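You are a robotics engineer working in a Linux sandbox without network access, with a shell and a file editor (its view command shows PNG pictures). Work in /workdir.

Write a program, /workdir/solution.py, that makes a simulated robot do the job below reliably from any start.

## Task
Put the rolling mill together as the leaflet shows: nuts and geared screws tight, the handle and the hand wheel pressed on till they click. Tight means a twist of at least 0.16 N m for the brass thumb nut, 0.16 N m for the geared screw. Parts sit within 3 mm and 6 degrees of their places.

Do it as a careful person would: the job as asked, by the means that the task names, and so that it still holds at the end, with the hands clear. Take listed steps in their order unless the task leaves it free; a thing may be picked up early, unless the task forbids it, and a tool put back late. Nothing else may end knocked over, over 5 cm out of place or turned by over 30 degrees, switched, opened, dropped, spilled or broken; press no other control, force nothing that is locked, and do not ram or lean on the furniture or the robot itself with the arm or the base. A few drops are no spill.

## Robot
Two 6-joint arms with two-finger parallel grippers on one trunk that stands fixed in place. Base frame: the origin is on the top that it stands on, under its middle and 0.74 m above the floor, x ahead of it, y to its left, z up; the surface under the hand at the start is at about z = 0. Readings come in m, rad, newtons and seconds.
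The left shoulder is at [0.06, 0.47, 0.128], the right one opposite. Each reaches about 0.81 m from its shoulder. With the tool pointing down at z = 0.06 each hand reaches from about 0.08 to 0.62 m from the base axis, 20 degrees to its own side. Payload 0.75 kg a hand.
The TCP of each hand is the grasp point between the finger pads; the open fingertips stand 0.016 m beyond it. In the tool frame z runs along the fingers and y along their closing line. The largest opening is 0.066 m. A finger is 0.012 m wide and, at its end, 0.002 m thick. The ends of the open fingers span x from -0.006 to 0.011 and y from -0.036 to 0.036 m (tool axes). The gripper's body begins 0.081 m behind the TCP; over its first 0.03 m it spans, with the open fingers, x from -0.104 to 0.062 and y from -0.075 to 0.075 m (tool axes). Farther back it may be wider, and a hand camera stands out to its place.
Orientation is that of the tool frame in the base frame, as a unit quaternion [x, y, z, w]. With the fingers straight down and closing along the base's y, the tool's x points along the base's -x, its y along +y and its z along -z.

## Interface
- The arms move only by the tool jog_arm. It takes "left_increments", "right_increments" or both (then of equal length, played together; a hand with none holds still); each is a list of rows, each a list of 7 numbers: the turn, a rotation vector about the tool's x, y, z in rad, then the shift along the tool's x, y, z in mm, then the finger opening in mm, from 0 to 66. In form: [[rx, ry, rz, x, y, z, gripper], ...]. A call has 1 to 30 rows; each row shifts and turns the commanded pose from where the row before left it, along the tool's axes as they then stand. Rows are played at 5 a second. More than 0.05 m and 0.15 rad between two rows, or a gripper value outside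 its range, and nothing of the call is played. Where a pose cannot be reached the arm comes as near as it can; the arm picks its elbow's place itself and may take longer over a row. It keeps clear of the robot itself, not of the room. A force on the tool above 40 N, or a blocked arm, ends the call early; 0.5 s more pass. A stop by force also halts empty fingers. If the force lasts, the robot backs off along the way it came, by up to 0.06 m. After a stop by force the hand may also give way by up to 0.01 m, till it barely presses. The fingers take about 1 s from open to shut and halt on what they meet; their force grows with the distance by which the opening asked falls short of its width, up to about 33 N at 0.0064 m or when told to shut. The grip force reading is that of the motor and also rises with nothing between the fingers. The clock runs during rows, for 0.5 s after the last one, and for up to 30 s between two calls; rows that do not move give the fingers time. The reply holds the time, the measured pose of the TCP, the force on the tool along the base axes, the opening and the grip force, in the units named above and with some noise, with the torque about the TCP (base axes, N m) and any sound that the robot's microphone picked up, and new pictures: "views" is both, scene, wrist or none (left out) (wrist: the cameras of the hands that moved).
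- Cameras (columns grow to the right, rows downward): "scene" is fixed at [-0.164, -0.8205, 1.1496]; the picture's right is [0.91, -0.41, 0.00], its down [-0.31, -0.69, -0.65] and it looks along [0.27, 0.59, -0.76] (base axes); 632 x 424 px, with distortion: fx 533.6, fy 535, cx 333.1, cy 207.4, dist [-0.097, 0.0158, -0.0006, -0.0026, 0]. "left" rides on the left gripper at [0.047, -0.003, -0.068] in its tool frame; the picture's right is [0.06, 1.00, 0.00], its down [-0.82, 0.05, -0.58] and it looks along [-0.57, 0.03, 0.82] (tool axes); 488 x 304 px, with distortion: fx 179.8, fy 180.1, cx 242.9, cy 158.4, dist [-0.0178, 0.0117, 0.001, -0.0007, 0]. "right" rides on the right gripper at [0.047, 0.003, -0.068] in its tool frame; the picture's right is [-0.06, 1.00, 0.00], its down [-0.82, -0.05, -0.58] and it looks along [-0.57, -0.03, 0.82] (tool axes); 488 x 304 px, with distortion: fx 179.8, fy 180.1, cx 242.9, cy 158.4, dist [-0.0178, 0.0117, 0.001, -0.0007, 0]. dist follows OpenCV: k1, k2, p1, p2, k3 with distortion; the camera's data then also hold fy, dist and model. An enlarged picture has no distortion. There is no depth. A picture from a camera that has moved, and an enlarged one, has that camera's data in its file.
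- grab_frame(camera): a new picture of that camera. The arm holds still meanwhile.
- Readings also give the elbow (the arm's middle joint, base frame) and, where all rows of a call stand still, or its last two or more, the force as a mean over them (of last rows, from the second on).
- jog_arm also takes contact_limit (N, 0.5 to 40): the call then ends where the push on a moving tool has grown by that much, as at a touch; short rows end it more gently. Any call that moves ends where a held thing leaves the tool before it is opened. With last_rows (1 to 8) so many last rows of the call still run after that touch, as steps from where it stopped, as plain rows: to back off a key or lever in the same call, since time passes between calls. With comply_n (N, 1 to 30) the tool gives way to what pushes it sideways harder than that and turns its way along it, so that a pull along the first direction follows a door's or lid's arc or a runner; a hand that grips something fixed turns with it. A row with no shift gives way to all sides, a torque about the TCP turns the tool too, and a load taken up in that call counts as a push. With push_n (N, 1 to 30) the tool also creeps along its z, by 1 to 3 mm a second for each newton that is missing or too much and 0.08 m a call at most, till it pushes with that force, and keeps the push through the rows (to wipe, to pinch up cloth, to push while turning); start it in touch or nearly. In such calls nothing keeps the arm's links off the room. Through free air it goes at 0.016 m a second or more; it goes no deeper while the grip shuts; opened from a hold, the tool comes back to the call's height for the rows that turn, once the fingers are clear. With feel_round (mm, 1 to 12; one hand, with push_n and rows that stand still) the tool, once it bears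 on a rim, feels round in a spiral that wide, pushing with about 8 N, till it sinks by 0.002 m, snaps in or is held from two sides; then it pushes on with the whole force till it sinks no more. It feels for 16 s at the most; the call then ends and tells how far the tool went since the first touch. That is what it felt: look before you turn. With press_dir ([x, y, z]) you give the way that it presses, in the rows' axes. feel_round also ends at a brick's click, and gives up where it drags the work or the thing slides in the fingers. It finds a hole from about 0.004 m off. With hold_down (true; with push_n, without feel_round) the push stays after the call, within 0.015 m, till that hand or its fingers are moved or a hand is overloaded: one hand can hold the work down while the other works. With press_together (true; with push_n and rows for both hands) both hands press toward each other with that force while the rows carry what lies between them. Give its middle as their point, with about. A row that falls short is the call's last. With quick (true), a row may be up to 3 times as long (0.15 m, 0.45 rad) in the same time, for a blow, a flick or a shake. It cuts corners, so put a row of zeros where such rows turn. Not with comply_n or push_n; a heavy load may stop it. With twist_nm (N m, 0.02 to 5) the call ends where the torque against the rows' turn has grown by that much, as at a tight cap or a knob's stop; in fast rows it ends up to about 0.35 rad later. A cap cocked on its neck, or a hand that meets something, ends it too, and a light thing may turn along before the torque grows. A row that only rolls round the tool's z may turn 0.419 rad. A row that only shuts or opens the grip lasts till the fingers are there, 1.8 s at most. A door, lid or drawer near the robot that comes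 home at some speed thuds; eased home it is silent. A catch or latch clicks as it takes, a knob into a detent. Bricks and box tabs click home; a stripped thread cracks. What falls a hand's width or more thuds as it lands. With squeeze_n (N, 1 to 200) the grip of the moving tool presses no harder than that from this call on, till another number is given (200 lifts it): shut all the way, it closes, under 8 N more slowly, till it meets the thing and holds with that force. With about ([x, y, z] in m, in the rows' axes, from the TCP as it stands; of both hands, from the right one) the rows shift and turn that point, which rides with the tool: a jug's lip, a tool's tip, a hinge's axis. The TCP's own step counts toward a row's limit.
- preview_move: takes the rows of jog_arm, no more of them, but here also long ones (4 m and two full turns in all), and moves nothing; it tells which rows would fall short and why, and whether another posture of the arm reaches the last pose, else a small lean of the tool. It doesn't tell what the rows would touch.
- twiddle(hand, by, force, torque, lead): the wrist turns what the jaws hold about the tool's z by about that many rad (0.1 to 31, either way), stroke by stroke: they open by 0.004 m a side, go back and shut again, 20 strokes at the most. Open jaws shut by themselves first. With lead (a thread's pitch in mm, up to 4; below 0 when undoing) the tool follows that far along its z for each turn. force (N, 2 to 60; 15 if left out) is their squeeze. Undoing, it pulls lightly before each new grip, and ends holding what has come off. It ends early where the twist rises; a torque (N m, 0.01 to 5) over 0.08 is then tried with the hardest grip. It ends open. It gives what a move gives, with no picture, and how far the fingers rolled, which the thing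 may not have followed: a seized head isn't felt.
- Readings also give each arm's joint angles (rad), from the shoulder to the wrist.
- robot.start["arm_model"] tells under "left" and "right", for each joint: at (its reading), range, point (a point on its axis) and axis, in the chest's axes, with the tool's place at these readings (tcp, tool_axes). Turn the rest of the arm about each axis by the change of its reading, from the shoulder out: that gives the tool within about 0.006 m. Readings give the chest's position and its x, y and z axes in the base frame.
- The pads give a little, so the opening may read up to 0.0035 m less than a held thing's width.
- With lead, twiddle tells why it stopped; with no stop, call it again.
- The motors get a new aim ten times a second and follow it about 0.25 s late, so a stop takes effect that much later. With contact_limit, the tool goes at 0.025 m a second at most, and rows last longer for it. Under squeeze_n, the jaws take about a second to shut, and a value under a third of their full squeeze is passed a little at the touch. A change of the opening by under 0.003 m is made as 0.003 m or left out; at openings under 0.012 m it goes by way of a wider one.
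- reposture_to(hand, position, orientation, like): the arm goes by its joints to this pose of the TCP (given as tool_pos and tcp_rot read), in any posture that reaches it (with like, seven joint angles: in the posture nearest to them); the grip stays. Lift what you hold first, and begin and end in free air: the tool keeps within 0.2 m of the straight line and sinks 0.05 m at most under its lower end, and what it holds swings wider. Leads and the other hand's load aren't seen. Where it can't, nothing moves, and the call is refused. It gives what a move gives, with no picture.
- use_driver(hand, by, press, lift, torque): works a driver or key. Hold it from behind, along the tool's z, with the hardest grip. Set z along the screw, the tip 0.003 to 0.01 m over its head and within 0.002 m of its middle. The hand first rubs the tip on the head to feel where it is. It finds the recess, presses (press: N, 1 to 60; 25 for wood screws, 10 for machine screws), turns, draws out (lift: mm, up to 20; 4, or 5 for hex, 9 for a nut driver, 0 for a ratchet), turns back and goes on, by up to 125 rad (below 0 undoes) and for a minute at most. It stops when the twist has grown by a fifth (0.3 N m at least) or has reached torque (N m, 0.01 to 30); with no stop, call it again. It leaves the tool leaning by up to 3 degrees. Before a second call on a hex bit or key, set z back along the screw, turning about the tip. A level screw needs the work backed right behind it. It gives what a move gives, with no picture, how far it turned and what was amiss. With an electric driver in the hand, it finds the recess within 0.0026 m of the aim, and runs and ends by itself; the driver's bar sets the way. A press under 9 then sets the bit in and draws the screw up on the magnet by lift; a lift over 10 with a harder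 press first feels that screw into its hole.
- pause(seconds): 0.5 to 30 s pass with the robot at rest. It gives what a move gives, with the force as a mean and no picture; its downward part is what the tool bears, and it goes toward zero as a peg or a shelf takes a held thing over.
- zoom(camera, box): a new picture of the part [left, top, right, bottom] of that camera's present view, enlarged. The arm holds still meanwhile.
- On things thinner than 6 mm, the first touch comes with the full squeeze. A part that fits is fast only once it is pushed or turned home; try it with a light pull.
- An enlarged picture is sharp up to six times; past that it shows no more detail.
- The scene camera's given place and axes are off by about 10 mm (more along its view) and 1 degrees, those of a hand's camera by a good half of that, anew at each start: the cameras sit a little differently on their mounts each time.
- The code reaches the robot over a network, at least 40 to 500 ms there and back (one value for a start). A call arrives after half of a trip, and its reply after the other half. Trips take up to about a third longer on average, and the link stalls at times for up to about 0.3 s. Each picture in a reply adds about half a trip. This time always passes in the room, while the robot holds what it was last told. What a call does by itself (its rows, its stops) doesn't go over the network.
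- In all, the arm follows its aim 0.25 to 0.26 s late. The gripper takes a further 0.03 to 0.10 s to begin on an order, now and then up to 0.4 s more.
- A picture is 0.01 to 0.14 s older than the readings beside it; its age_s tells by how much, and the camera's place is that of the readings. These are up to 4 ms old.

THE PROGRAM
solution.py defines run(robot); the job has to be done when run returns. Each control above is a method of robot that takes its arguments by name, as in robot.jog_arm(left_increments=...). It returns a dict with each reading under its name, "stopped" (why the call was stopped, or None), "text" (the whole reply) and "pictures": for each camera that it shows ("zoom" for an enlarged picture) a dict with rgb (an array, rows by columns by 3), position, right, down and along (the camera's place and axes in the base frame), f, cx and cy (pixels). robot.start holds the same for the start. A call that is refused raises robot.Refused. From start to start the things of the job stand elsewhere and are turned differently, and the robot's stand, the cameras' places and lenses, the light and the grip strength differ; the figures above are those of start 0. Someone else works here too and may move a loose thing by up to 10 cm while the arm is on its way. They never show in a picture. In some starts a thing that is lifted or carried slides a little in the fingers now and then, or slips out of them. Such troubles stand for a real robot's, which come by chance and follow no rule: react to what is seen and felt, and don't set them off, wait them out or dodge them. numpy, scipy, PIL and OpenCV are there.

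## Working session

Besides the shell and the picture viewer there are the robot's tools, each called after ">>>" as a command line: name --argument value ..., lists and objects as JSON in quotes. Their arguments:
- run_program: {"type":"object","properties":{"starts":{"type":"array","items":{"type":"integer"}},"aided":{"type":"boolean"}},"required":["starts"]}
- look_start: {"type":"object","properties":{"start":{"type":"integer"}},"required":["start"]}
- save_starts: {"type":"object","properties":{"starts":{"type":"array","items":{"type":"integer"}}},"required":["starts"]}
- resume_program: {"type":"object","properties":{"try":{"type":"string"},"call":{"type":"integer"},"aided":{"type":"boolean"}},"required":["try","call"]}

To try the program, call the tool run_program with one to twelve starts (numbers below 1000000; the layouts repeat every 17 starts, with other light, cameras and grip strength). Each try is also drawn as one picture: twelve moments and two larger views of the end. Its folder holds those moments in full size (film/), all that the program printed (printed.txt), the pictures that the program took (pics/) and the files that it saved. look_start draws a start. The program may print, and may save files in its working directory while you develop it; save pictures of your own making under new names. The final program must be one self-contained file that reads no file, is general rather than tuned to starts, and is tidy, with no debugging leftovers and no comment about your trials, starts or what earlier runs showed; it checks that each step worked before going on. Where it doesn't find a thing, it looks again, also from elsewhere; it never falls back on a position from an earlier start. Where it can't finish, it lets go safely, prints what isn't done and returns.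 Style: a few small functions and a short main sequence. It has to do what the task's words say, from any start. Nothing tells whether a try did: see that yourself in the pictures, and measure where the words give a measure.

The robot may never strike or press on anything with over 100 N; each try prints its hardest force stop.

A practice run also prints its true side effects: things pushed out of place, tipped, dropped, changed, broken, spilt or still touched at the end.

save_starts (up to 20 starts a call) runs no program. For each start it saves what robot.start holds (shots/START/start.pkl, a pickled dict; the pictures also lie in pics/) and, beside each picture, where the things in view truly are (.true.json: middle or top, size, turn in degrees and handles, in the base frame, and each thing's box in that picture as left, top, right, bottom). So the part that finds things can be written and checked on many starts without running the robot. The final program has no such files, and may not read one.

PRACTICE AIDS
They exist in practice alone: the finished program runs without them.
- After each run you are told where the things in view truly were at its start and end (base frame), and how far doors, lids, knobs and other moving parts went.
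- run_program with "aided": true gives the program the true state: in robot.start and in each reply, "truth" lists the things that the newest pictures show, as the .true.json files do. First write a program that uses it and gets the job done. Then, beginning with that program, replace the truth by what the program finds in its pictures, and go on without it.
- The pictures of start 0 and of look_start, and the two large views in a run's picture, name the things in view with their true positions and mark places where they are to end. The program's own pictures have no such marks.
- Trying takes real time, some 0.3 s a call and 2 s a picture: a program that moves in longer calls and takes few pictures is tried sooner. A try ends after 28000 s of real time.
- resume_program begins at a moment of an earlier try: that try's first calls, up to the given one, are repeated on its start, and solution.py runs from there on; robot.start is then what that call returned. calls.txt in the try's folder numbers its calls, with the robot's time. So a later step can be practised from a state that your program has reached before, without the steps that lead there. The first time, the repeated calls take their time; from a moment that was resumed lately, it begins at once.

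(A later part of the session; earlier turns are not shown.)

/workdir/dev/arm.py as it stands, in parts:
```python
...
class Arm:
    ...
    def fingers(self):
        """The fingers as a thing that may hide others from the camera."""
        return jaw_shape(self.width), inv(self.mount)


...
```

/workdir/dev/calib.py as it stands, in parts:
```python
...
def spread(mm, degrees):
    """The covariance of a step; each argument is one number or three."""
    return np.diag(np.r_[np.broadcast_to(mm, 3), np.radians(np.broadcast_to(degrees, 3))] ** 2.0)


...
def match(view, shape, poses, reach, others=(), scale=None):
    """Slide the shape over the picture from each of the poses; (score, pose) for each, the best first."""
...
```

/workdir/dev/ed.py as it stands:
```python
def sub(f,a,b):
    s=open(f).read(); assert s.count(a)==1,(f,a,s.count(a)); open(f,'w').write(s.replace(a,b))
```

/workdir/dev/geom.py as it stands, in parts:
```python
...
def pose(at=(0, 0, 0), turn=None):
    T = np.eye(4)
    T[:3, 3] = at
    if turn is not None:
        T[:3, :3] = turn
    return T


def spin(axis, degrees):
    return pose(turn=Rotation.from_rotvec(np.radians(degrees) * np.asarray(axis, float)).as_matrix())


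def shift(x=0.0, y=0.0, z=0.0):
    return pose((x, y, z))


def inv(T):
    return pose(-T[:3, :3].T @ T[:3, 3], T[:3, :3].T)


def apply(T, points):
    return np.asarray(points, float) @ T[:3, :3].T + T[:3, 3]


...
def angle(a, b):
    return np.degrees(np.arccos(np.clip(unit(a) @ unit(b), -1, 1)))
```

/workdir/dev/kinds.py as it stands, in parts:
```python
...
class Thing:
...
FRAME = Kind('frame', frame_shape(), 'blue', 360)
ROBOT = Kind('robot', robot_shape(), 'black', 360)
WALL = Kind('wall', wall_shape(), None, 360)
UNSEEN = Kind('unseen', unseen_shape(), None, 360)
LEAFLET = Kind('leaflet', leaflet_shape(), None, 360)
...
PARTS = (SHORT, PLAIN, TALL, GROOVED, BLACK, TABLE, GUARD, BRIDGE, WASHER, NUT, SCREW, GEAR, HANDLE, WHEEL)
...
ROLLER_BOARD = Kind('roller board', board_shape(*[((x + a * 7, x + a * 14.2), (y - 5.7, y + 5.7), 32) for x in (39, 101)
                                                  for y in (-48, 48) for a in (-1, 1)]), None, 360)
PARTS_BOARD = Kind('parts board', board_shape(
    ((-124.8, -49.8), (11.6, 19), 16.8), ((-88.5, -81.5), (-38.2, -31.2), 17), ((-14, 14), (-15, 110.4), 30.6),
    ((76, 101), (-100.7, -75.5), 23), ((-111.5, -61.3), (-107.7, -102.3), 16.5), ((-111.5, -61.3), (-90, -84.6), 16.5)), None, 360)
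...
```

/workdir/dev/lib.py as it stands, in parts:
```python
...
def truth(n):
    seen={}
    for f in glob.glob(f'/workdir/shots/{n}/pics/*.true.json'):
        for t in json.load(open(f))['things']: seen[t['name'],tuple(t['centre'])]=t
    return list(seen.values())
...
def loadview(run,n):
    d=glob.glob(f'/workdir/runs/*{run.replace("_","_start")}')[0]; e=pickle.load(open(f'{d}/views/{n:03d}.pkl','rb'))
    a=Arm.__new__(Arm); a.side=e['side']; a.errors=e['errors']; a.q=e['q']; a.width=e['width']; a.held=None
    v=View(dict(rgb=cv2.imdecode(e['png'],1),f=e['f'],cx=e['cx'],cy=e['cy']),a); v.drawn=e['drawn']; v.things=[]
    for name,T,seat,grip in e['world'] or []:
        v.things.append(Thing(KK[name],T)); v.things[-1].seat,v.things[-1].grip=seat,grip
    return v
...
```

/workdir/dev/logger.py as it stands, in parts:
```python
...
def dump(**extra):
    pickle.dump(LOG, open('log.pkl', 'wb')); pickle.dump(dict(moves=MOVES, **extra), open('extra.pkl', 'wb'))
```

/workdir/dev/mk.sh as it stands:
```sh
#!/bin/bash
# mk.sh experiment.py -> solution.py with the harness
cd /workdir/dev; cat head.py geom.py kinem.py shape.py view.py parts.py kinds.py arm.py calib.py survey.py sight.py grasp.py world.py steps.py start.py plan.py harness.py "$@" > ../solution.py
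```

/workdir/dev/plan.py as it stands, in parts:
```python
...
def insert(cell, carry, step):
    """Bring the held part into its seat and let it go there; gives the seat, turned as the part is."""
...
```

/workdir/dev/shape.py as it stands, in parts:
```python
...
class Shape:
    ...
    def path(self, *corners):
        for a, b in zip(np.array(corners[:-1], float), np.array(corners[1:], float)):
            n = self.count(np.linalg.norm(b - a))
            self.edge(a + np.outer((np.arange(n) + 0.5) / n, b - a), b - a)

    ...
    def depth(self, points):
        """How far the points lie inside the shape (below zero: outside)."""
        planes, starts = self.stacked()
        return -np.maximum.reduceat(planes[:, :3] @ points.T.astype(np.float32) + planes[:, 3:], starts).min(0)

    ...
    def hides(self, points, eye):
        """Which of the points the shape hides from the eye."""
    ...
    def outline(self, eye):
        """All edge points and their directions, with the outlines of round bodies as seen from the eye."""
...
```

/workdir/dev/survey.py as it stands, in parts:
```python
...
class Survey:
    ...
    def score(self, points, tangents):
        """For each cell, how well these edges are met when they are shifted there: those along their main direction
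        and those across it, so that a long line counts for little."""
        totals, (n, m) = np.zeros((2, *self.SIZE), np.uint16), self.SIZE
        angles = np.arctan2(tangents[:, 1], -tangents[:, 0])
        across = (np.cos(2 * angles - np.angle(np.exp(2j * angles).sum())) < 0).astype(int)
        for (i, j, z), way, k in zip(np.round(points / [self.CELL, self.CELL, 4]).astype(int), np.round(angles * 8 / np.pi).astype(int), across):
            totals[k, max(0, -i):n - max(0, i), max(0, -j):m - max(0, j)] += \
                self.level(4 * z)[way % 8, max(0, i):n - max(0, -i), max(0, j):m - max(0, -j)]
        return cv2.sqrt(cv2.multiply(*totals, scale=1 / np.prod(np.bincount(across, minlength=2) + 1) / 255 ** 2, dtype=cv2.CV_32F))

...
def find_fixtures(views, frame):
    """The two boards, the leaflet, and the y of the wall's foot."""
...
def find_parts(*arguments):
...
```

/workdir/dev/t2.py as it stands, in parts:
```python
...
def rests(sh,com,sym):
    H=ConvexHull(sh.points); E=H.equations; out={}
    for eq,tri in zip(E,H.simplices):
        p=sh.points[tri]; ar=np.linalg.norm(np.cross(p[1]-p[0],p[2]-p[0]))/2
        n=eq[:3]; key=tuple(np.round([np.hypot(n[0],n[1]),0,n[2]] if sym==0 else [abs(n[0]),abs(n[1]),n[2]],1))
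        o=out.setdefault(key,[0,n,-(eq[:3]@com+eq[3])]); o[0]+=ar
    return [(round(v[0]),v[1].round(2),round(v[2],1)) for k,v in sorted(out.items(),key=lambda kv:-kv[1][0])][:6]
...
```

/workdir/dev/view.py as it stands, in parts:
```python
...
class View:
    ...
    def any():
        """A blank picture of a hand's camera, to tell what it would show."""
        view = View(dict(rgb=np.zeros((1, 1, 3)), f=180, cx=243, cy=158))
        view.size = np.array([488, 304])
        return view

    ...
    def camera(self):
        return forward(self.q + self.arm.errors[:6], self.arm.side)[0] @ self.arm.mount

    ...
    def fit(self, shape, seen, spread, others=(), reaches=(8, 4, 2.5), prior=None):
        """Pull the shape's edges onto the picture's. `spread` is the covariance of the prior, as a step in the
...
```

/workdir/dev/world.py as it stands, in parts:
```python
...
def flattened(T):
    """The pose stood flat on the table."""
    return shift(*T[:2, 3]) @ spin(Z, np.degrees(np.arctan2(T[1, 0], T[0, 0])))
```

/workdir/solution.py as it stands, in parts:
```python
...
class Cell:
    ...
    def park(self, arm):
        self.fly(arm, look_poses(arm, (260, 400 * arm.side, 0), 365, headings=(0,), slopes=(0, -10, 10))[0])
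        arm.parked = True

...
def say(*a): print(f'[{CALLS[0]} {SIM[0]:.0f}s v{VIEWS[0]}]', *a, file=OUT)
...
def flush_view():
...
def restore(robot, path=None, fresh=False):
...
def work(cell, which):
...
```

```bash
cd /workdir/dev; cat arm.py world.py grasp.py
```

```text
# ---------------------------------------------------------------- moving an arm

MOUNTS = {1: nudge(np.r_[47, -3, -68, np.radians([-28.05, -26.41, 83.61])]),
          -1: nudge(np.r_[47, 3, -68, np.radians([-26.82, -28.51, 90.24])])}
DOWN = pose(turn=np.diag([-1.0, 1.0, -1.0]))
STRETCH, OPEN = 597.0, 66.0
HAND_CORNERS = np.array([[x, y, z, 1] for x, z, reach in ((-104, -92, 22), (62, -55, 13), (-25, -81, 75), (25, -81, 75), (0, -260, 45))
                         for y in (-reach, reach)], float)


class Mishap(Exception):
    """Something did not go as planned."""


class Arm:
    """One arm. `q` are the joint readings, `errors` its joint offsets and the step that its camera is off by, `slack` how
    far the command leads the joints, `hold` the width of what is held and `rear` the room behind the shoulder."""

    def __init__(self, robot, name):
        self.robot, self.name, self.side = robot, name, 1 if name == 'left' else -1
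        self.errors, self.slack, self.opening, self.parked = np.zeros(12), np.zeros(6), OPEN, False
        self.held, self.hold, self.rear, self.bumps, self.clicked = None, 0.0, 200.0, 0, False
        self.note(robot.start)

    def note(self, reply):
        """Take in the readings of a reply; the tool's pose is read more finely than the joints are."""
        get = lambda key: np.array(reply[f'{self.name}_{key}'], float)
        q = get('joint angles')[[0, 1, 3, 4, 5, 6]]
        read = pose(1000 * get('tool_pos'), Rotation.from_quat(get('tcp_rot')).as_matrix())
        weight = np.array([12, 12, 12, 1500, 1500, 1500.0])
        J = weight[:, None] * jacobian(q, self.side)
        self.q = q + np.linalg.solve(J.T @ J + 1000 ** 2 * np.eye(6), J.T @ (weight * step_of(inv(forward(q, self.side)[0]) @ read)))
        self.force, self.width, self.reply = get('ft_force'), 1000 * float(get('grip_width')), reply
        self.twist = -get('wrist_torque') @ read[:3, 2]
        self.clicked |= any(sound in str(reply.get('heard')) for sound in ('snap', 'click'))
        return reply

    @property
    def tool(self):
        return forward(self.q + self.errors[:6], self.side)[0]

    @property
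    def mount(self):
        return MOUNTS[self.side] @ nudge(self.errors[6:])

    @property
    def camera(self):
        return self.tool @ self.mount

    def joints(self, T):
        return backward(T, self.side)[0] - self.errors[:6]

    def reaches(self, T):
        """Whether the arm can take these poses, clear of its limits and without leaning far out backwards."""
        q, far = backward(T, self.side)
        q = q - self.errors[:6]
        behind = -300 * np.sin(q[..., 1])
        return ((q > LOW) & (q < HIGH)).all(-1) & (far < STRETCH) & (q[..., 4] > 0.25) & (np.abs(q[..., 0]) < 2.0) & \
            (np.abs(q[..., 3]) < 2.0) & (behind * np.sin(q[..., 0]) < self.rear) & (behind < 200)

    def effort(self, T):
        """A cost of these poses: for leaning, for stretching and for twisting the wrist."""
        q, far = backward(T, self.side)
        cost = (np.arccos(np.clip(-T[..., 2, 2], -1, 1)) / 0.6) ** 2 + (np.maximum(far - 570, 0) / 25) ** 2 + (q[..., 5] / 2.6) ** 4
        return np.where(self.reaches(T), cost + 0.3 * q[..., 3] ** 2, np.inf)

    def eased(self, T):
        """The pose, leaned about the tool point in the arm's own plane as little as it takes to reach it."""
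        across = np.cross(Z, unit((T[:3, 3] - shoulder(self.side)) * [1, 1, 0]))
        leans = np.array(sorted(np.arange(-60, 61, 3), key=abs))
        poses = np.tile(T, (len(leans), 1, 1))
        poses[:, :3, :3] = Rotation.from_rotvec(np.outer(np.radians(leans), across)).as_matrix() @ T[:3, :3]
        return poses[self.reaches(poses).argmax()]

    def softness(self, q):
        """How far each joint sags at q, and how far its friction lets it rest from its command."""
        T, elbow = forward(q, self.side)
        wrist = T[:3, 3] - HAND * T[:3, 2] - shoulder(self.side)
        wrist, elbow = np.array([wrist, elbow - shoulder(self.side)]) @ unit(wrist * [1, 1, 0]) / 1000
        return np.array([[0, 34 * wrist + 22 * elbow, 30 * (wrist - elbow), 0, 0, 0], [2.3, 1 + 27 * wrist, 7, 2.2, 3, 3]]) / 1000

    def aim(self, q):
        """The command under which the soft joints rest at q."""
        return forward(q + self.slack - self.softness(q)[0], self.side)[0]

    def rows(self, path):
        rows, last, aim = [], self.q, self.aim(self.q)
        for q in path:
            band = self.softness(q)[1]
            self.slack = np.clip(self.slack + 10 * (q - last), -band, band)
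            step = step_of(inv(aim) @ self.aim(q))
            parts = int(max(np.linalg.norm(step[:3]) / 48, np.linalg.norm(step[3:]) / 0.145)) + 1
            for k in range(parts):
                back = nudge(step * k / parts)[:3, :3].T
                rows.append([*step[3:] / parts, *back @ step[:3] / parts])
            last, aim = q, self.aim(q)
        return rows

    def jog(self, rows, **options):
        """Play rows of turns and shifts; whether one of the options stopped them."""
        rows = [[float(v) for v in row] + [float(np.clip(self.opening, 0, OPEN))] for row in rows]
        for first in range(0, len(rows), 30):
            stopped = self.note(self.robot.jog_arm(**{self.name + '_increments': rows[first:first + 30]}, **options))['stopped']
            if stopped or 'push_n' in options:
                self.slack = np.zeros(6)
            if self.held and self.width < self.hold - 4:
                raise Mishap(f'the {self.held.kind.name} slipped out of the fingers')
            if stopped and not {'contact_limit', 'push_n', 'twist_nm'} & set(options):
                self.bumps += 1
                raise Mishap(f'the {self.name} arm was stopped: {stopped}')
            if stopped:
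                return True
        return False

    def follow(self, path, touching=False, **options):
        """Go through these joint angles. Where the arm rests short of them in free air, its sag was misjudged."""
        stopped = self.jog(self.rows(path) + [np.zeros(6)], **options)
        if not stopped:
            band = np.inf if touching else self.softness(self.q)[1]
            self.slack = np.clip(self.slack + path[-1] - self.q, -band, band)
        return stopped

    def line(self, goal, pace=25.0, start=None):
        """Joint angles, row by row, along a straight line that begins and ends gently."""
        start = self.tool if start is None else start
        turn = Rotation.from_matrix(start[:3, :3].T @ goal[:3, :3]).as_rotvec()
        n = int(max(np.linalg.norm(goal[:3, 3] - start[:3, 3]) / pace, np.linalg.norm(turn) / 0.1) * 1.4) + 2
        return self.joints(np.array([pose(start[:3, 3] + s * (goal[:3, 3] - start[:3, 3]), start[:3, :3] @ cv2.Rodrigues(s * turn)[0])
                                     for s in gently(n)]))

    def go(self, goal, within=2.0, tries=2, pace=25.0, **options):
        """Move in a straight line, and again while the arm rests too far off; whether it was stopped."""
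        for _ in range(tries):
            stopped = self.follow(self.line(goal, pace), **options)
            if stopped or self.off(goal) < within:
                break
        return stopped

    def off(self, goal):
        step = step_of(inv(goal) @ self.tool)
        return np.linalg.norm(step * [1, 1, 0.5, 40, 40, 40])

    def sweep(self, start, goal, pace=40.0):
        """Joint angles, row by row, with all joints turning evenly."""
        a, b = self.joints(start), self.joints(goal)
        n = int(max(np.abs((b - a)[:3]).max() * 450 / pace, np.abs(b - a).max() / 0.2, angle_between(start, goal) / 7.5) * 1.2) + 3
        return a + np.outer(gently(n), b - a)

    def play(self, rows, **options):
        """Play rows as they are, keeping track of how far the command leads the joints; whether they were stopped."""
        command = functools.reduce(lambda T, row: T @ nudge(np.roll(row, 3)), rows, self.aim(self.q))
        stopped = self.jog(rows, **options)
        if not stopped:
            self.slack = backward(command, self.side)[0] + self.softness(self.q)[0] - self.q
        return stopped

    def grip(self, opening, rest=1, **options):
        self.opening = opening
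        self.play([np.zeros(6)] * rest, **options)

    def roll(self, turn, pace, **options):
        """Turn the hand about its own axis, by at most `pace` rad a row; whether it was stopped."""
        n = int(abs(turn) / pace) + 1
        return self.play([[0, 0, turn / n, 0, 0, 0]] * n, **options)

    def push(self, force, way, rows=2, **options):
        """Press along a direction of the base frame."""
        self.jog([np.zeros(6)] * rows, push_n=force, press_dir=[float(v) for v in way @ self.tool[:3, :3]], **options)

    def zoom(self, box):
        """An enlarged picture of at least the box (left, top, right, bottom) in the camera's pixels."""
        half = np.clip(max(box[2] - box[0], (box[3] - box[1]) * 488 / 304) / 2, 41, 243) * np.array([1, 304 / 488])
        middle = np.clip([(box[0] + box[2]) / 2, (box[1] + box[3]) / 2], half, [488, 304] - half)
        reply = self.robot.zoom(camera=self.name, box=[int(round(v)) for v in (*middle - half, *middle + half)])
        return View(reply['pictures']['zoom'], self)

    def zoom_on(self, points, margin=8):
        """An enlarged picture that holds these points, given in the camera's axes."""
        pixels = np.clip([243, 158] + 180 * points[:, :2] / np.maximum(points[:, 2:], 20), 0, [488, 304])
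        return self.zoom([*pixels.min(0) - margin, *pixels.max(0) + margin])

    def fingers(self):
        """The fingers as a thing that may hide others from the camera."""
        return jaw_shape(self.width), inv(self.mount)


def gently(n):
    """n shares of a way, the last being 1, with small steps at both ends."""
    steps = np.minimum(np.minimum(np.arange(n) + 0.7, np.arange(n)[::-1] + 0.4), 2.5)
    return np.cumsum(steps) / steps.sum()


def angle_between(A, B):
    return np.degrees(np.linalg.norm(step_of(inv(A) @ B)[3:]))


# ---------------------------------------------------------------- the work place

class Cell:
    """The arms and what is known of the things. `mill` is the frame together with the parts that are seated in it,
    and `doubted` are the sightings of parts that came to nothing."""

    def __init__(self, robot):
        self.arms = [Arm(robot, 'left'), Arm(robot, 'right')]
        self.calibration = Calibration(self.arms)
        self.things, self.boards, self.frame, self.mill = [Thing(ROBOT, np.eye(4)), Thing(WALL, np.eye(4))], [], None, FRAME
        self.doubted, self.surveys = [], 0
        self.place_wall(NEAREST_WALL)

    @property
    def clicked(self):
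        return any(arm.clicked for arm in self.arms)

    def place_wall(self, y):
        self.things[1].pose, self.arms[0].rear = shift(y=y), y - shoulder(1)[1] - 60

    def place_mill(self, where):
        self.frame.pose = where
        for thing in self.things:
            if thing.seat is not None:
                thing.pose = where @ thing.seat

    def rebuild_mill(self):
        shape = Shape(2.0).add(FRAME.shape, np.eye(4))
        for thing in self.things:
            if thing.seat is not None:
                shape.add(thing.kind.rough, thing.seat)
        self.mill = Kind('mill', shape, None, 360)

    def loose(self):
        """The things that are neither part of the mill nor in a hand."""
        return [thing for thing in self.things if thing.seat is None and thing.grip is None and thing is not self.frame]

    def missing(self):
        """The kinds of the parts whose places are not known."""
        return [kind for kind in PARTS for _ in range(kind.count - sum(thing.kind is kind for thing in self.things))]

    def near(self, point, skip=None, reach=60.0):
        """The things that are known to stand where they may hide something at this point."""
        return [thing for thing in self.things if thing is not skip and (thing.seat is not None or thing in (self.frame, *self.boards)) and
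                np.linalg.norm(thing.middle - point) < thing.kind.shape.ball[1] + reach]

    def room(self, tool, opening, skip=None, most=25.0, load=None):
        """How far the hand and its load stay from the table, from all things and from where the robot lets no finger go."""
        fingers = apply(tool, [(0, a * (opening / 2 + 10), -40) for a in (-1, 1)])
        for x, y, radius, top in ((0, 0, 88, 130), (60, 470, 141, 170), (60, -470, 141, 170)):
            most = min(most, np.maximum(np.hypot(*(fingers[:, :2] - (x, y)).T) - radius, fingers[:, 2] - top).min())
        for shape, T in [(hand_shape(round(opening)), tool)] + ([(load.kind.shape, tool @ load.grip)] if load else []):
            low, back = (shape.skin @ T[2, :3]).min() + T[2, 3], inv(T)
            most = min(most, low)
            for thing in self.things:
                if thing is not skip and thing.grip is None and thing.middle[2] + thing.kind.shape.ball[1] + most > low:
                    most = shape.gap(thing.kind.shape, back @ thing.pose, most)
        return most

    def route(self, arm, goal, level):
        """A way to the goal at this height, and by how much it comes too near to anything."""
        stations = [arm.tool] + [arm.eased(shift(z=level - T[2, 3]) @ T) for T in (arm.tool, goal) if T[2, 3] < level - 10] + [goal]
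        path = np.vstack([arm.sweep(a, b) for a, b in zip(stations, stations[1:])])
        tools = np.vstack([[arm.tool], forward(path + arm.errors[:6], arm.side)[0]])
        rooms = np.array([self.room(T, arm.width if arm.held else arm.opening, load=arm.held) for T in tools])
        needs = [rooms[k] - 2 + 0.25 * np.linalg.norm(tools[:, :3, 3] - tools[k, :3, 3], axis=1) for k in (0, -1)]
        return path, (np.minimum(np.minimum(*needs), 22) - rooms).max()

    def travel(self, arm, goal):
        """Go to a pose in free air, over whatever stands between, with the other arm out of the way."""
        for other in self.arms:
            if other is not arm and not other.parked:
                self.park(other)
        self.fly(arm, goal)

    def fly(self, arm, goal):
        far, best = np.linalg.norm(goal[:2, 3] - arm.tool[:2, 3]) > 60, (None, np.inf)
        for level in (130 * far, 180, 220, 260, 300, 350):
            best = min(best, self.route(arm, goal, level), key=lambda each: each[1])
            if best[1] <= 0:
                break
        arm.parked = False
        arm.follow(best[0])

    def park(self, arm):
        self.fly(arm, look_poses(arm, (260, 400 * arm.side, 0), 365, headings=(0,), slopes=(0, -10, 10))[0])
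        arm.parked = True

    def view_from_best(self, arm, thing, elsewhere=False):
        """Go to a pose nearby from which much of a thing shows, and its height too; if asked, from another side than now."""
        poses = look_poses(arm, thing.middle, 140 + thing.kind.shape.ball[1], range(-180, 180, 20), (35, 45, 55))
        costs = 0.1 * np.abs((arm.joints(poses) - arm.q) * [4, 4, 3, 1, 1, 0.6]).sum(1) + 0.03 * arm.effort(poses)
        if elsewhere:
            costs += np.linalg.norm((poses @ arm.mount - arm.camera)[:, :3, 3], axis=1) < 90
        best, others = (-np.inf, None), self.near(thing.middle, thing)
        for k in np.argsort(costs)[:30]:
            back = inv(poses[k] @ arm.mount)
            if 1 - costs[k] > best[0] and self.room(poses[k], arm.opening) > 15:
                hiding = [arm.fingers()] + [(other.kind.shape, back @ other.pose) for other in others]
                shown = [len(View.any().edges(thing.kind.rough, back @ thing.pose, each, 100)[0]) for each in (hiding, ())]
                best = max(best, (shown[0] / max(shown[1], 1) - costs[k], poses[k]), key=lambda each: each[0])
        if best[1] is not None:
            self.travel(arm, best[1])

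    def picture(self, arm, things, margin=8.0):
        """An enlarged picture of these things, with a margin in mm."""
        points = np.vstack([apply(inv(arm.mount) @ thing.grip if thing is arm.held else inv(arm.camera) @ thing.pose, thing.kind.shape.skin)
                            for thing in things])
        return arm.zoom_on(points, 3 + 180 * margin / points[:, 2].mean())

    def hand(self, arm):
        """What the hand hides from its camera."""
        return [arm.fingers()] + ([(arm.held.kind.shape, inv(arm.mount) @ arm.held.grip)] if arm.held else [])

    def see_mill(self, arm):
        """Measure where the mill stands as this arm sees it from here, looking wider if need be; whether it was found."""
        flat, back, others = flattened(self.frame.pose), inv(arm.camera), self.hand(arm)
        seen, _, share = track(self.picture(arm, [self.frame], 0), self.mill, back @ flat, spread((2.5, 2.5, 1.5), (0.4, 0.4, 1)), others, 10)
        if share < 0.4:
            view = arm.zoom([0, 0, 488, 304])
            starts = match(view, self.mill.shape, [back @ flat @ spin(Z, turn) for turn in range(-30, 31, 3)], 120, others, scale=2)
            priors = [back @ flattened(arm.camera @ view.fit(self.mill.shape, start, spread(15, 8), others)[0]) for _, start in starts[:5]]
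            seen, _, share = max((view.fit(self.mill.shape, prior, spread((4, 4, 1.5), (0.4, 0.4, 2)), others) for prior in priors),
                                 key=lambda fit: fit[2], default=(None, None, 0))
            say('  wide look', round(share, 2))
            share -= 0.15
        self.frame.share = share
        if share > 0.4:
            self.place_mill(arm.camera @ seen)
        return share > 0.4

    def see_load(self, arm):
        """Measure how the part sits in the fingers, in which it may have slid or swung; whether it was found."""
        thing, back, pinch = arm.held, inv(arm.mount), shift(2.5, 0, 12)
        view = self.picture(arm, [thing], 10)
        covariance = carry(spread((2, 0.5, 2), (2, 6, 2)), inv(thing.grip) @ pinch)
        for swings, least in (((0,), 0.6), ((0, -12, 12, -25, 25, -40, 40), 0.4)):
            seen, _, thing.share = max((track(view, thing.kind, back @ pinch @ spin(Y, swing) @ inv(pinch) @ thing.grip, covariance, [arm.fingers()], 8)
                                        for swing in swings), key=lambda fit: fit[2] - angle_between(fit[0], back @ thing.grip) / 200)
            if thing.share > least:
                thing.grip = arm.mount @ seen
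                return True
        return False

    def see_part(self, arm, thing, guesses, mm=(3, 3, 0.8)):
        """Measure a part that should be within a few `mm` of one of these poses; whether it is there."""
        view = self.picture(arm, [Thing(thing.kind, guess) for guess in guesses], 10)
        others = view.blockers(self.near(thing.middle, thing))
        fits = [track(view, thing.kind, inv(arm.camera) @ guess, lying(thing.kind, guess, mm, 3), others, 3 * max(mm[0], 1.2)) for guess in guesses]
        seen, _, thing.share = max(fits, key=lambda fit: fit[2])
        if len(guesses) > 1: say('     guesses', [(round(fit[2], 2), dif(guesses[0], arm.camera @ fit[0])[:3].tolist()) for fit in fits])
        if thing.share > 0.42:
            thing.pose = arm.camera @ seen
        return thing.share > 0.42


def flattened(T):
    """The pose stood flat on the table."""
    return shift(*T[:2, 3]) @ spin(Z, np.degrees(np.arctan2(T[1, 0], T[0, 0])))


# ---------------------------------------------------------------- ways to hold a part

# where the fingers pinch: the point, the closing line, the width there and how far the fingertips go past the point
PINCHES = {
    SHORT: [((0, 0, 12), X, 29.2, 3), ((11.5, 0, 11), Y, 44, 4)],
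    TALL: [((0, 0, 24), X, 29.2, 3), ((11.5, 0, 17.5), Y, 44, 4)],
    BLACK: [((0, 0, 14.5), X, 29.2, 3), ((11.5, 0, 9), Y, 44, 4)],
    PLAIN: [((0, 0, -6), X, 32, 6)],
    GROOVED: [((0, 0, -8), X, 32, 6)],
    TABLE: [((0, 0, 60), X, 53.6, 3), ((0, 9, 60), X, 53.6, 3), ((0, 0, 35), Y, 16, 4), ((0, 0, 35), X, 16, 4)],
    GUARD: [((0, 0, 90), Y, 44, 4), ((0, 0, 55), Y, 44, 4)],
    BRIDGE: [((0, 0, 20), X, 16.1, 6), ((0, 0, 20), Y, 16.1, 6)],
    WASHER: [((0, 0, 1), X, 17.6, 2.5), ((0, 0, 1), X, 17.6, -2.5)],
    NUT: [((0, 0, 9.5), X, 21.6, 5)],
    SCREW: [((0, 0, 46.5), X, 46.6, 5.5)],
    GEAR: [((0, 0, 6.5), X, 46.6, 4), ((0, 0, 17.5), X, 17.6, 3.5)],
    HANDLE: [((0, 0, 5.5), X, 17, 4), ((0, 0, 19), Y, 17, 5), ((17, 0, 19), Z, 11.8, 3.5), ((-17, 0, 19), Z, 11.8, 3.5)],
    WHEEL: [((0, 0, 16), X, 55.6, 5)]}
REGRASP, RISKS = 3.0, {SCREW: 15, WASHER: 40, TABLE: 1.5, PLAIN: 15, GROOVED: 15, HANDLE: 3}  # the cost of setting a part down


class Grasp:
    """`tool` is the tool's pose in the part's axes; `slant` is the angle between the fingers and the part's axis.
    With a grasp that `grazes`, the fingertips go on down to the top on which the part lies."""

    def __init__(self, kind, pinch, rank, degrees, sign):
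        point, closing, self.width, bite = pinch
        start = -Z if closing[2] == 0 else Y
        way = spin(closing, degrees)[:3, :3] @ start
        self.kind, self.slant = kind, angle(way, -Z)
        self.tool = pose(point, np.c_[np.cross(sign * closing, way), sign * closing, way]) @ shift(-1.2 if kind in (NUT, SCREW) else -2.5, 0, bite - 16)
        self.grazes = bite < 0
        self.cost = 0.3 * rank + self.grazes * (3 + abs(degrees) / 4) + 0.05 * max(0, -apply(inv(self.tool), kind.shape.ball[0])[0])

    def possible(self):
        return hand_shape(round(self.width + 3)).gap(self.kind.shape, inv(self.tool), 2) > 0.3

    def discourage(self):
        """Make this grasp and those like it a little dearer, after it has failed."""
        for other in grasps(self.kind):
            other.cost += 0.8 * (other.width == self.width and angle_between(other.tool, self.tool) < 20)


@functools.lru_cache(None)
def grasps(kind):
    return [Grasp(kind, pinch, rank, degrees, sign) for rank, pinch in enumerate(PINCHES[kind])
            for degrees in np.arange(-180, 180, 7.5) for sign in ((1, -1) if kind.turn else (1,))]


@functools.lru_cache(None)
def symmetries(kind):
    turned = [spin(Z, degrees) for degrees in range(0, 360, kind.turn or 10)]
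    middle = pose(kind.shape.ball[0] * Z)
    return np.array(turned + [T @ middle @ spin(X, 180) @ inv(middle) for T in turned if kind.flips])


class Place:
    """A pose at which a part is taken or let go. It leaves along `way`, must be reached at all these `heights`
    along it, and may be let go between the two heights of `drop`."""

    def __init__(self, cell, thing, where, way=Z, heights=(0, 35), drop=(0, 0), slant=180):
        self.cell, self.thing, self.way, self.heights, self.drop = cell, thing, way, heights, drop
        self.pose, self.grasps, self.checked = where, grasps(thing.kind), {}
        self.tools = where @ symmetries(thing.kind) @ np.array([grasp.tool for grasp in self.grasps])[:, None]
        able = (self.tools[..., 2, 2] < 0.15) & np.array([grasp.slant <= slant for grasp in self.grasps])[:, None]
        able &= (self.tools[..., 2, :] @ HAND_CORNERS.T).min(-1) > 4
        self.costs = {arm: np.full(able.shape, np.inf) for arm in cell.arms}
        for arm in cell.arms:
            self.costs[arm][able] = np.max([arm.effort(pose(way * h) @ self.tools[able]) for h in heights], axis=0)

    def option(self, arm, g):
        """The cheapest free way to use a grasp here: (cost, tool pose, opening, height of letting go), or an endless cost."""
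        if (arm, g) not in self.checked:
            costs, best = self.costs[arm][g], (np.inf,)
            for s in np.argsort(costs)[:24]:
                if costs[s] < best[0] - 0.3 and self.grasps[g].possible:
                    best = min(best, self.free(self.tools[g, s], self.grasps[g], costs[s]), key=lambda each: each[0])
            self.checked[arm, g] = best
        return self.checked[arm, g]

    def free(self, tool, grasp, cost):
        room = lambda height, opening: self.cell.room(pose(self.way * height) @ tool, opening, skip=self.thing, most=8)
        for play in (16, 8):
            opening = min(grasp.width + play, OPEN)
            for height in np.unique(np.linspace(self.drop[0], self.drop[1], 4)) if room(self.drop[1], opening) > 1.5 else ():
                least = room(height, opening)
                if least > 1.5 and all(room(h, opening) > 2.5 for h in (height + 15, height + 30, self.heights[-1])):
                    return cost + (8 - least) / 6 + (height - self.drop[0]) / 8 + (16 - play) / 16, tool, opening, height
        return np.inf,

    def best_costs(self, arm):
        """For each grasp what it costs here, as far as that has been checked."""
        return np.array([self.checked.get((arm, g), (cost,))[0] for g, cost in enumerate(self.costs[arm].min(1))])


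class Carry:
    """One hand takes a part at one place and lets it go at another; `take` and `put` are options of these places."""

    def __init__(self, source, target, arm, g):
        self.arm, self.grasp, self.g, self.source, self.target = arm, source.grasps[g], g, source, target
        self.put = target.option(arm, g)
        self.take = source.option(arm, g) if self.put[0] < np.inf else self.put
        self.cost = self.take[0] + self.put[0] + self.grasp.cost


def bounds(source, target):
    """For each arm and grasp, what carrying a part between two places costs at least."""
    return np.array([source.best_costs(arm) + target.best_costs(arm) for arm in source.costs]) + [grasp.cost for grasp in source.grasps]


def direct(source, target, limit=np.inf):
    """The cheapest carry from one place to another that costs less than the limit, or None."""
    best, least = None, bounds(source, target)
    for n, g in zip(*np.unravel_index(np.argsort(least, axis=None), least.shape)):
        if least[n, g] >= limit - 0.3:
            break
        carry = Carry(source, target, source.cell.arms[n], g)
        if carry.cost < limit:
            best, limit = carry, carry.cost
    return best


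def free_spots(cell, thing):
    """Places on the bare table with room for a part: some that both arms reach well and some near the part."""
    grid = np.array([(x, y, 5.0) for x in range(110, 490, 15) for y in range(-330, 340, 15)])
    room = np.min([-other.kind.shape.depth(apply(inv(other.pose), grid)) for other in cell.things
                   if other is not thing and other.seat is None], axis=0) - min(np.ptp(thing.kind.shape.bounds, axis=0).max() / 2, 70)
    stretch = np.max([np.linalg.norm((grid - shoulder(side))[:, :2], axis=1) for side in (1, -1)], axis=0)
    spots = []
    for cost in [stretch] * 4 + [np.linalg.norm(grid - thing.middle, axis=1)] * 2:
        k = np.argmin(cost - 2 * np.minimum(room, 50) + 1e4 * (room < 12))
        spots += [grid[k, :2]] * bool(room[k] >= 12)
        room = np.where(np.linalg.norm(grid - grid[k], axis=1) < 40, 0, room)
    return spots


def plan(source, target):
    """The first carry on the cheapest way to the target: straight there, or by way of the table."""
    cell, thing, kind = source.cell, source.thing, source.thing.kind
    best = direct(source, target)
    limit = (best.cost if best else 60.0) - REGRASP
    if limit > 1:
        stops = [Place(cell, thing, shift(*spot) @ spin(Z, heading) @ rest) for spot in free_spots(cell, thing)
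                 for rest in kind.rests for heading in kind.headings(rest, 30)]
        risk = {stop: RISKS.get(kind, 0) if stop.pose[2, 2] > 0.999 else 2 for stop in stops}
        for _ in range(10):
            least = {stop: bounds(source, stop).min() + bounds(stop, target).min() + risk[stop] for stop in stops}
            stop = min(stops, key=least.get, default=None)
            if stop is None or least[stop] > limit - 0.5:
                break
            stops.remove(stop)
            there = direct(source, stop, limit)
            onward = there and direct(stop, target, limit - there.cost - risk[stop])
            if onward:
                best, limit = there, there.cost + onward.cost + risk[stop]
    return best
```

```bash
cd /workdir/dev; cat > t16.py <<'EOF'
"""t16.py run start ...: find_fixtures and find_parts on the overview of a run"""
from lib import *
run=sys.argv[1]
for n in map(int,sys.argv[2:]):
    ks=sorted(int(os.path.basename(f)[:3]) for f in glob.glob(f'/workdir/runs/{run}_start{n}/views/*.pkl'))
    V=[loadview(f'{run}_{n}',k) for k in ks]
    V=[v for v in V if any(t.kind is UNSEEN for t in v.things)] if V[0].things else V
    print(n,len(V),[round(v.f) for v in V])
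    break
EOF
export OMP_NUM_THREADS=1 OPENBLAS_NUM_THREADS=1; python t16.py 021 0; cat ../runs/021_start0/out.txt | cut -c1-200 | tail -20; ls ../runs/021_start0
```

```text
0 38 [363, 363, 363, 363, 320, 292, 313, 302, 322, 318, 357, 304, 296, 313, 313, 320, 320, 320, 320, 320, 320, 320, 320, 320, 320, 320, 320, 320, 320, 320, 320, 320, 320, 320, 320, 320, 320, 320]
[12 19s v5] find [292.  46.  30.] 0.7777777777777778
[14 25s v6] left frame 0.87 [ 1.8 -0.4  1.5 -0.3 -0.2  0. ] [0.82 0.64]
[16 30s v7] left frame 0.8 [-0.5 -0.4  0.2 -0.1  0.2 -0. ] [0.79 0.16]
[18 36s v8] left frame 0.86 [-0.2  0.4 -0.1  0.   0.1  0.1] [0.8  0.11]
[20 40s v9] left frame 0.86 [0.1 0.4 0.3 0.  0.  0. ] [0.78 0.12]
[22 47s v10] left frame 0.85 [-0.1 -0.3 -0.1 -0.1  0.   0. ] [0.79 0.2 ]
[25 59s v11] right frame 0.77 [ 9.3 -7.8 -4.5 -1.7  0.3 -3.3] [0.71 0.07]
[27 64s v12] right frame 0.8 [-0.5  0.9  0.1 -0.3 -0.1  0. ] [0.84 0.12]
[29 69s v13] right frame 0.86 [-0.1 -0.3 -0.1 -0.1 -0.   0. ] [0.81 0.2 ]
[31 74s v14] right frame 0.79 [ 0.1  0.  -0.1 -0.  -0.  -0. ] [0.74 0.11]
[33 77s v15] right frame 0.69 [-0.4 -0.2 -0.1 -0.   0.   0. ] [0.78 0.13]
calls.txt
film
film.png
jogs.pkl
out.txt
pics
printed.txt
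solution.py
views
```

```bash
cd /workdir/dev; cat > t16.py <<'EOF'
"""t16.py run start ...: find_fixtures and find_parts on the overview of a run"""
from lib import *
run=sys.argv[1]
for n in map(int,sys.argv[2:]):
    ks=sorted(int(os.path.basename(f)[:3]) for f in glob.glob(f'/workdir/runs/{run}_start{n}/views/*.pkl'))
    V=[loadview(f'{run}_{n}',k) for k in ks]
    last=max(k for k,v in enumerate(V) if round(v.f)!=320); O=V[last+1:]
    c=[t for t in truth(n) if 'frame' in t['name']][0]['centre']; v=V[last]
    poses=[inv(v.camera)@shift(1000*c[0],1000*c[1])@spin(Z,h) for h in range(0,360,4)]
    fits=[v.fit(FRAME.shape,s,spread(10,3),[v.arm.fingers()]) for _,s in match(v,FRAME.shape,poses,30,[v.arm.fingers()],scale=2)[:10]]
    seen,_,share=max(fits,key=lambda f:f[2]); frame=Thing(FRAME,flattened(v.camera@seen))
    t=time.time(); fx,wall=find_fixtures(O,frame)
    print(n,len(O),round(share,2),[(f.kind.name,f.pose[:2,3].round().tolist(),round(f.share,2)) for f in fx],wall,round(time.time()-t),flush=True)
    if os.environ.get('P'):
        known=[Thing(ROBOT,np.eye(4)),Thing(WALL,shift(y=wall)),frame]+fx; t=time.time()
        found=find_parts(O,[k for k in PARTS for _ in range(k.count)],known,fx[:2],())
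        pickle.dump([(f.kind.name,f.pose,f.share,f.evidence) for f in found],open(f'/tmp/det/{n}_0.pkl','wb'))
        tr=np.array([1000*np.array(x['centre']) for x in truth(n)])
        print('  parts',len(found),round(time.time()-t),[(f.kind.name,round(f.share,2),round(np.linalg.norm(tr-f.middle,axis=1).min())) for f in found if f.share<0.62 or np.linalg.norm(tr-f.middle,axis=1).min()>9],flush=True)
EOF
grep -n "LEAFLET\|def leaflet" -A3 kinds.py parts.py | head -40
python - <<'EOF'
import sys; sys.path.insert(0,'/workdir/dev')
from lib import *
for kind in (LEAFLET,ROLLER_BOARD,PARTS_BOARD):
    rest=kind.rests[0]; shape, eye = kind.rough, 5000 * rest[2, :3]
    points, tangents = shape.outline(eye)
    keep = np.flatnonzero(~shape.hides(points, eye) & (shape.depth(points + 2.5 * rest[2, :3]) < -0.4) &
                              (np.abs(tangents @ rest[2, :3]) < 0.6) & (apply(rest, points)[:, 2] < 120))
    t=tangents[keep]; a=np.arctan2(t[:,1],-t[:,0]); across=(np.cos(2 * a - np.angle(np.exp(2j * a).sum())) < 0).astype(int)
    print(kind.name,len(keep),np.bincount(across,minlength=2))
EOF
```

```text
kinds.py:43:LEAFLET = Kind('leaflet', leaflet_shape(), None, 360)
kinds.py-44-SHORT = Kind('short bearing', block_shape(22, False, True), 'brass', 180, (-Z, X, Y, Z), 2)
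kinds.py-45-TALL = Kind('tall bearing', block_shape(35, True, True), 'brass', 180, (-Z, X, Y), 2, flips=True)
kinds.py-46-BLACK = Kind('pressure block', block_shape(18, True, False), 'black', 180, (-Z, X, Y, Z), 2)
--
parts.py:122:def leaflet_shape():
parts.py-123-    s, up = Shape(4.0), np.array([0.497, 0, 0.868])
parts.py-124-    s.hull([up * h + [x, y, 2] for h in (0, 320) for x in (0, 5) for y in (-212, 212)])
parts.py-125-    s.box((5, 170), (-212, 212), (0, 4), edges=False)
leaflet 210 [210   0]
roller board 994 [648 346]
parts board 969 [507 462]
```

```bash
cd /workdir/dev; cat ed.py; python - <<'EOF'
from ed import sub
sub('survey.py',"""        across = (np.cos(2 * angles - np.angle(np.exp(2j * angles).sum())) < 0).astype(int)
""","""        across = np.cos(2 * angles - np.angle(np.exp(2j * angles).sum())) < 0
        across = across.astype(int) if across.mean() > 0.05 else np.arange(len(angles)) % 2
""")
EOF
export OMP_NUM_THREADS=1 OPENBLAS_NUM_THREADS=1; (P=1 python t16.py 021 0 4 5 12 > /tmp/a.txt 2>&1 &) ; P=1 timeout 560 python t16.py 021 13 14 15 16 > /tmp/b.txt 2>&1; sleep 10; cat /tmp/a.txt /tmp/b.txt
```

```text
def sub(f,a,b):
    s=open(f).read(); assert s.count(a)==1,(f,a,s.count(a)); open(f,'w').write(s.replace(a,b))
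0 23 0.7 [('roller board', [340.0, 313.0], np.float64(0.78)), ('parts board', [346.0, -211.0], np.float64(0.88)), ('leaflet', [514.0, 35.0], np.float64(0.91))] 647.0 34
tilted geared screw [ 346. -203.   37.] 0.75 0.68 4
tilted feed table [ 373. -429.   33.] 0.67 0.77 4
  parts 20 77 [('hand wheel', np.float64(0.77), 68), ('geared screw', np.float64(0.75), 68), ('geared screw', np.float64(0.83), 116), ('handle', np.float64(0.84), 131), ('thumb nut', np.float64(0.91), 65)]
4 23 0.77 [('roller board', [342.0, 257.0], np.float64(0.76)), ('parts board', [341.0, -283.0], np.float64(0.83)), ('leaflet', [517.0, -13.0], np.float64(0.85))] 595.0 27
tilted pressure block [202. 480.  10.] 0.73 0.76 4
tilted feed table [ 575. -308.   33.] 0.69 0.74 1
odd geared screw [([245.0, -478.0, 24.0], 0.58, 40), ([245.0, -478.0, 24.0], 0.56, 40), ([336.0, -432.0, 38.0], 0.46, 95), ([245.0, -478.0, 23.0], 0.45, 40), ([336.0, -432.0, 38.0], 0.43, 95)]
  parts 20 77 [('hand wheel', np.float64(0.76), 85), ('geared screw', np.float64(0.77), 102), ('washer', np.float64(0.99), 120), ('washer', np.float64(0.99), 160), ('handle', np.float64(0.83), 85), ('geared screw', np.float64(0.58), 20)]
5 23 0.88 [('roller board', [340.0, 314.0], np.float64(0.76)), ('parts board', [349.0, -229.0], np.float64(0.9)), ('leaflet', [525.0, 20.0], np.float64(0.77))] 651.0 21
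tilted brass gear [ 262. -410.   15.] 0.7 0.66 2
odd feed table [([225.0, -343.0, 21.0], 0.5, 79), ([234.0, -375.0, 26.0], 0.42, 62), ([412.0, 303.0, 44.0], 0.41, 15), ([417.0, 302.0, 33.0], 0.37, 41), ([419.0, 324.0, 59.0], 0.37, 138)]
  parts 19 93 [('hand wheel', np.float64(0.82), 71), ('geared screw', np.float64(0.76), 73), ('handle', np.float64(0.94), 181), ('geared screw', np.float64(0.82), 108), ('thumb nut', np.float64(0.91), 162)]
12 23 0.82 [('roller board', [341.0, 310.0], np.float64(0.72)), ('parts board', [334.0, -231.0], np.float64(0.87)), ('leaflet', [511.0, 38.0], np.float64(0.89))] 643.0 25
13 23 0.75 [('roller board', [350.0, 321.0], np.float64(0.77)), ('parts board', [347.0, -229.0], np.float64(0.87)), ('leaflet', [519.0, 58.0], np.float64(0.85))] 649.0 35
  parts 20 75 [('hand wheel', np.float64(0.82), 79), ('geared screw', np.float64(0.81), 72), ('handle', np.float64(0.79), 70), ('feed table', np.float64(0.8), 150), ('thumb nut', np.float64(0.92), 97)]
14 23 0.72 [('roller board', [355.0, 310.0], np.float64(0.76)), ('parts board', [339.0, -231.0], np.float64(0.84)), ('leaflet', [515.0, 39.0], np.float64(0.79))] 645.0 28
tilted brass gear [ 136. -203.   15.] 0.74 0.74 3
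tilted feed table [ 561. -250.   33.] 0.67 0.8 2
  parts 20 57 [('hand wheel', np.float64(0.78), 110), ('geared screw', np.float64(0.79), 64), ('geared screw', np.float64(0.81), 117), ('handle', np.float64(0.81), 160), ('thumb nut', np.float64(0.9), 104)]
15 23 0.85 [('roller board', [342.0, 307.0], np.float64(0.73)), ('parts board', [360.0, -229.0], np.float64(0.8)), ('leaflet', [521.0, 39.0], np.float64(0.76))] 645.0 22
tilted brass gear [ 425. -407.   15.] 0.67 0.77 2
tilted geared screw [ 242. -119.   35.] 0.74 0.78 3
tilted feed table [  52. -180.   33.] 0.65 0.81 5
  parts 20 56 [('hand wheel', np.float64(0.79), 113), ('geared screw', np.float64(0.78), 69), ('handle', np.float64(0.93), 115), ('geared screw', np.float64(0.74), 93), ('thumb nut', np.float64(0.91), 105)]
16 23 0.88 [('roller board', [358.0, 286.0], np.float64(0.77)), ('parts board', [341.0, -230.0], np.float64(0.91)), ('leaflet', [517.0, 41.0], np.float64(0.88))] 645.0 22
  parts 20 65 [('hand wheel', np.float64(0.84), 110), ('geared screw', np.float64(0.81), 65), ('handle', np.float64(0.88), 134), ('geared screw', np.float64(0.82), 137), ('thumb nut', np.float64(0.92), 120)]
```

```bash
cd /workdir/dev; cat /tmp/a.txt | tail -3; cat > x4.py <<'EOF'


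def run(robot):
    try:
        cell = restore(robot)
        work(cell, range(20))
        for arm in cell.arms: cell.park(arm)
        say('END', cell.arms[0].bumps, cell.arms[1].bumps)
    except Exception:
        import traceback; say(traceback.format_exc()[-900:]); flush_view()
EOF
./mk.sh x4.py; python -c "import ast;ast.parse(open('/workdir/solution.py').read())"
```

```text
odd feed table [([225.0, -343.0, 21.0], 0.5, 79), ([234.0, -375.0, 26.0], 0.42, 62), ([412.0, 303.0, 44.0], 0.41, 15), ([417.0, 302.0, 33.0], 0.37, 41), ([419.0, 324.0, 59.0], 0.37, 138)]
  parts 19 93 [('hand wheel', np.float64(0.82), 71), ('geared screw', np.float64(0.76), 73), ('handle', np.float64(0.94), 181), ('geared screw', np.float64(0.82), 108), ('thumb nut', np.float64(0.91), 162)]
12 23 0.82 [('roller board', [341.0, 310.0], np.float64(0.72)), ('parts board', [334.0, -231.0], np.float64(0.87)), ('leaflet', [511.0, 38.0], np.float64(0.89))] 643.0 25
```

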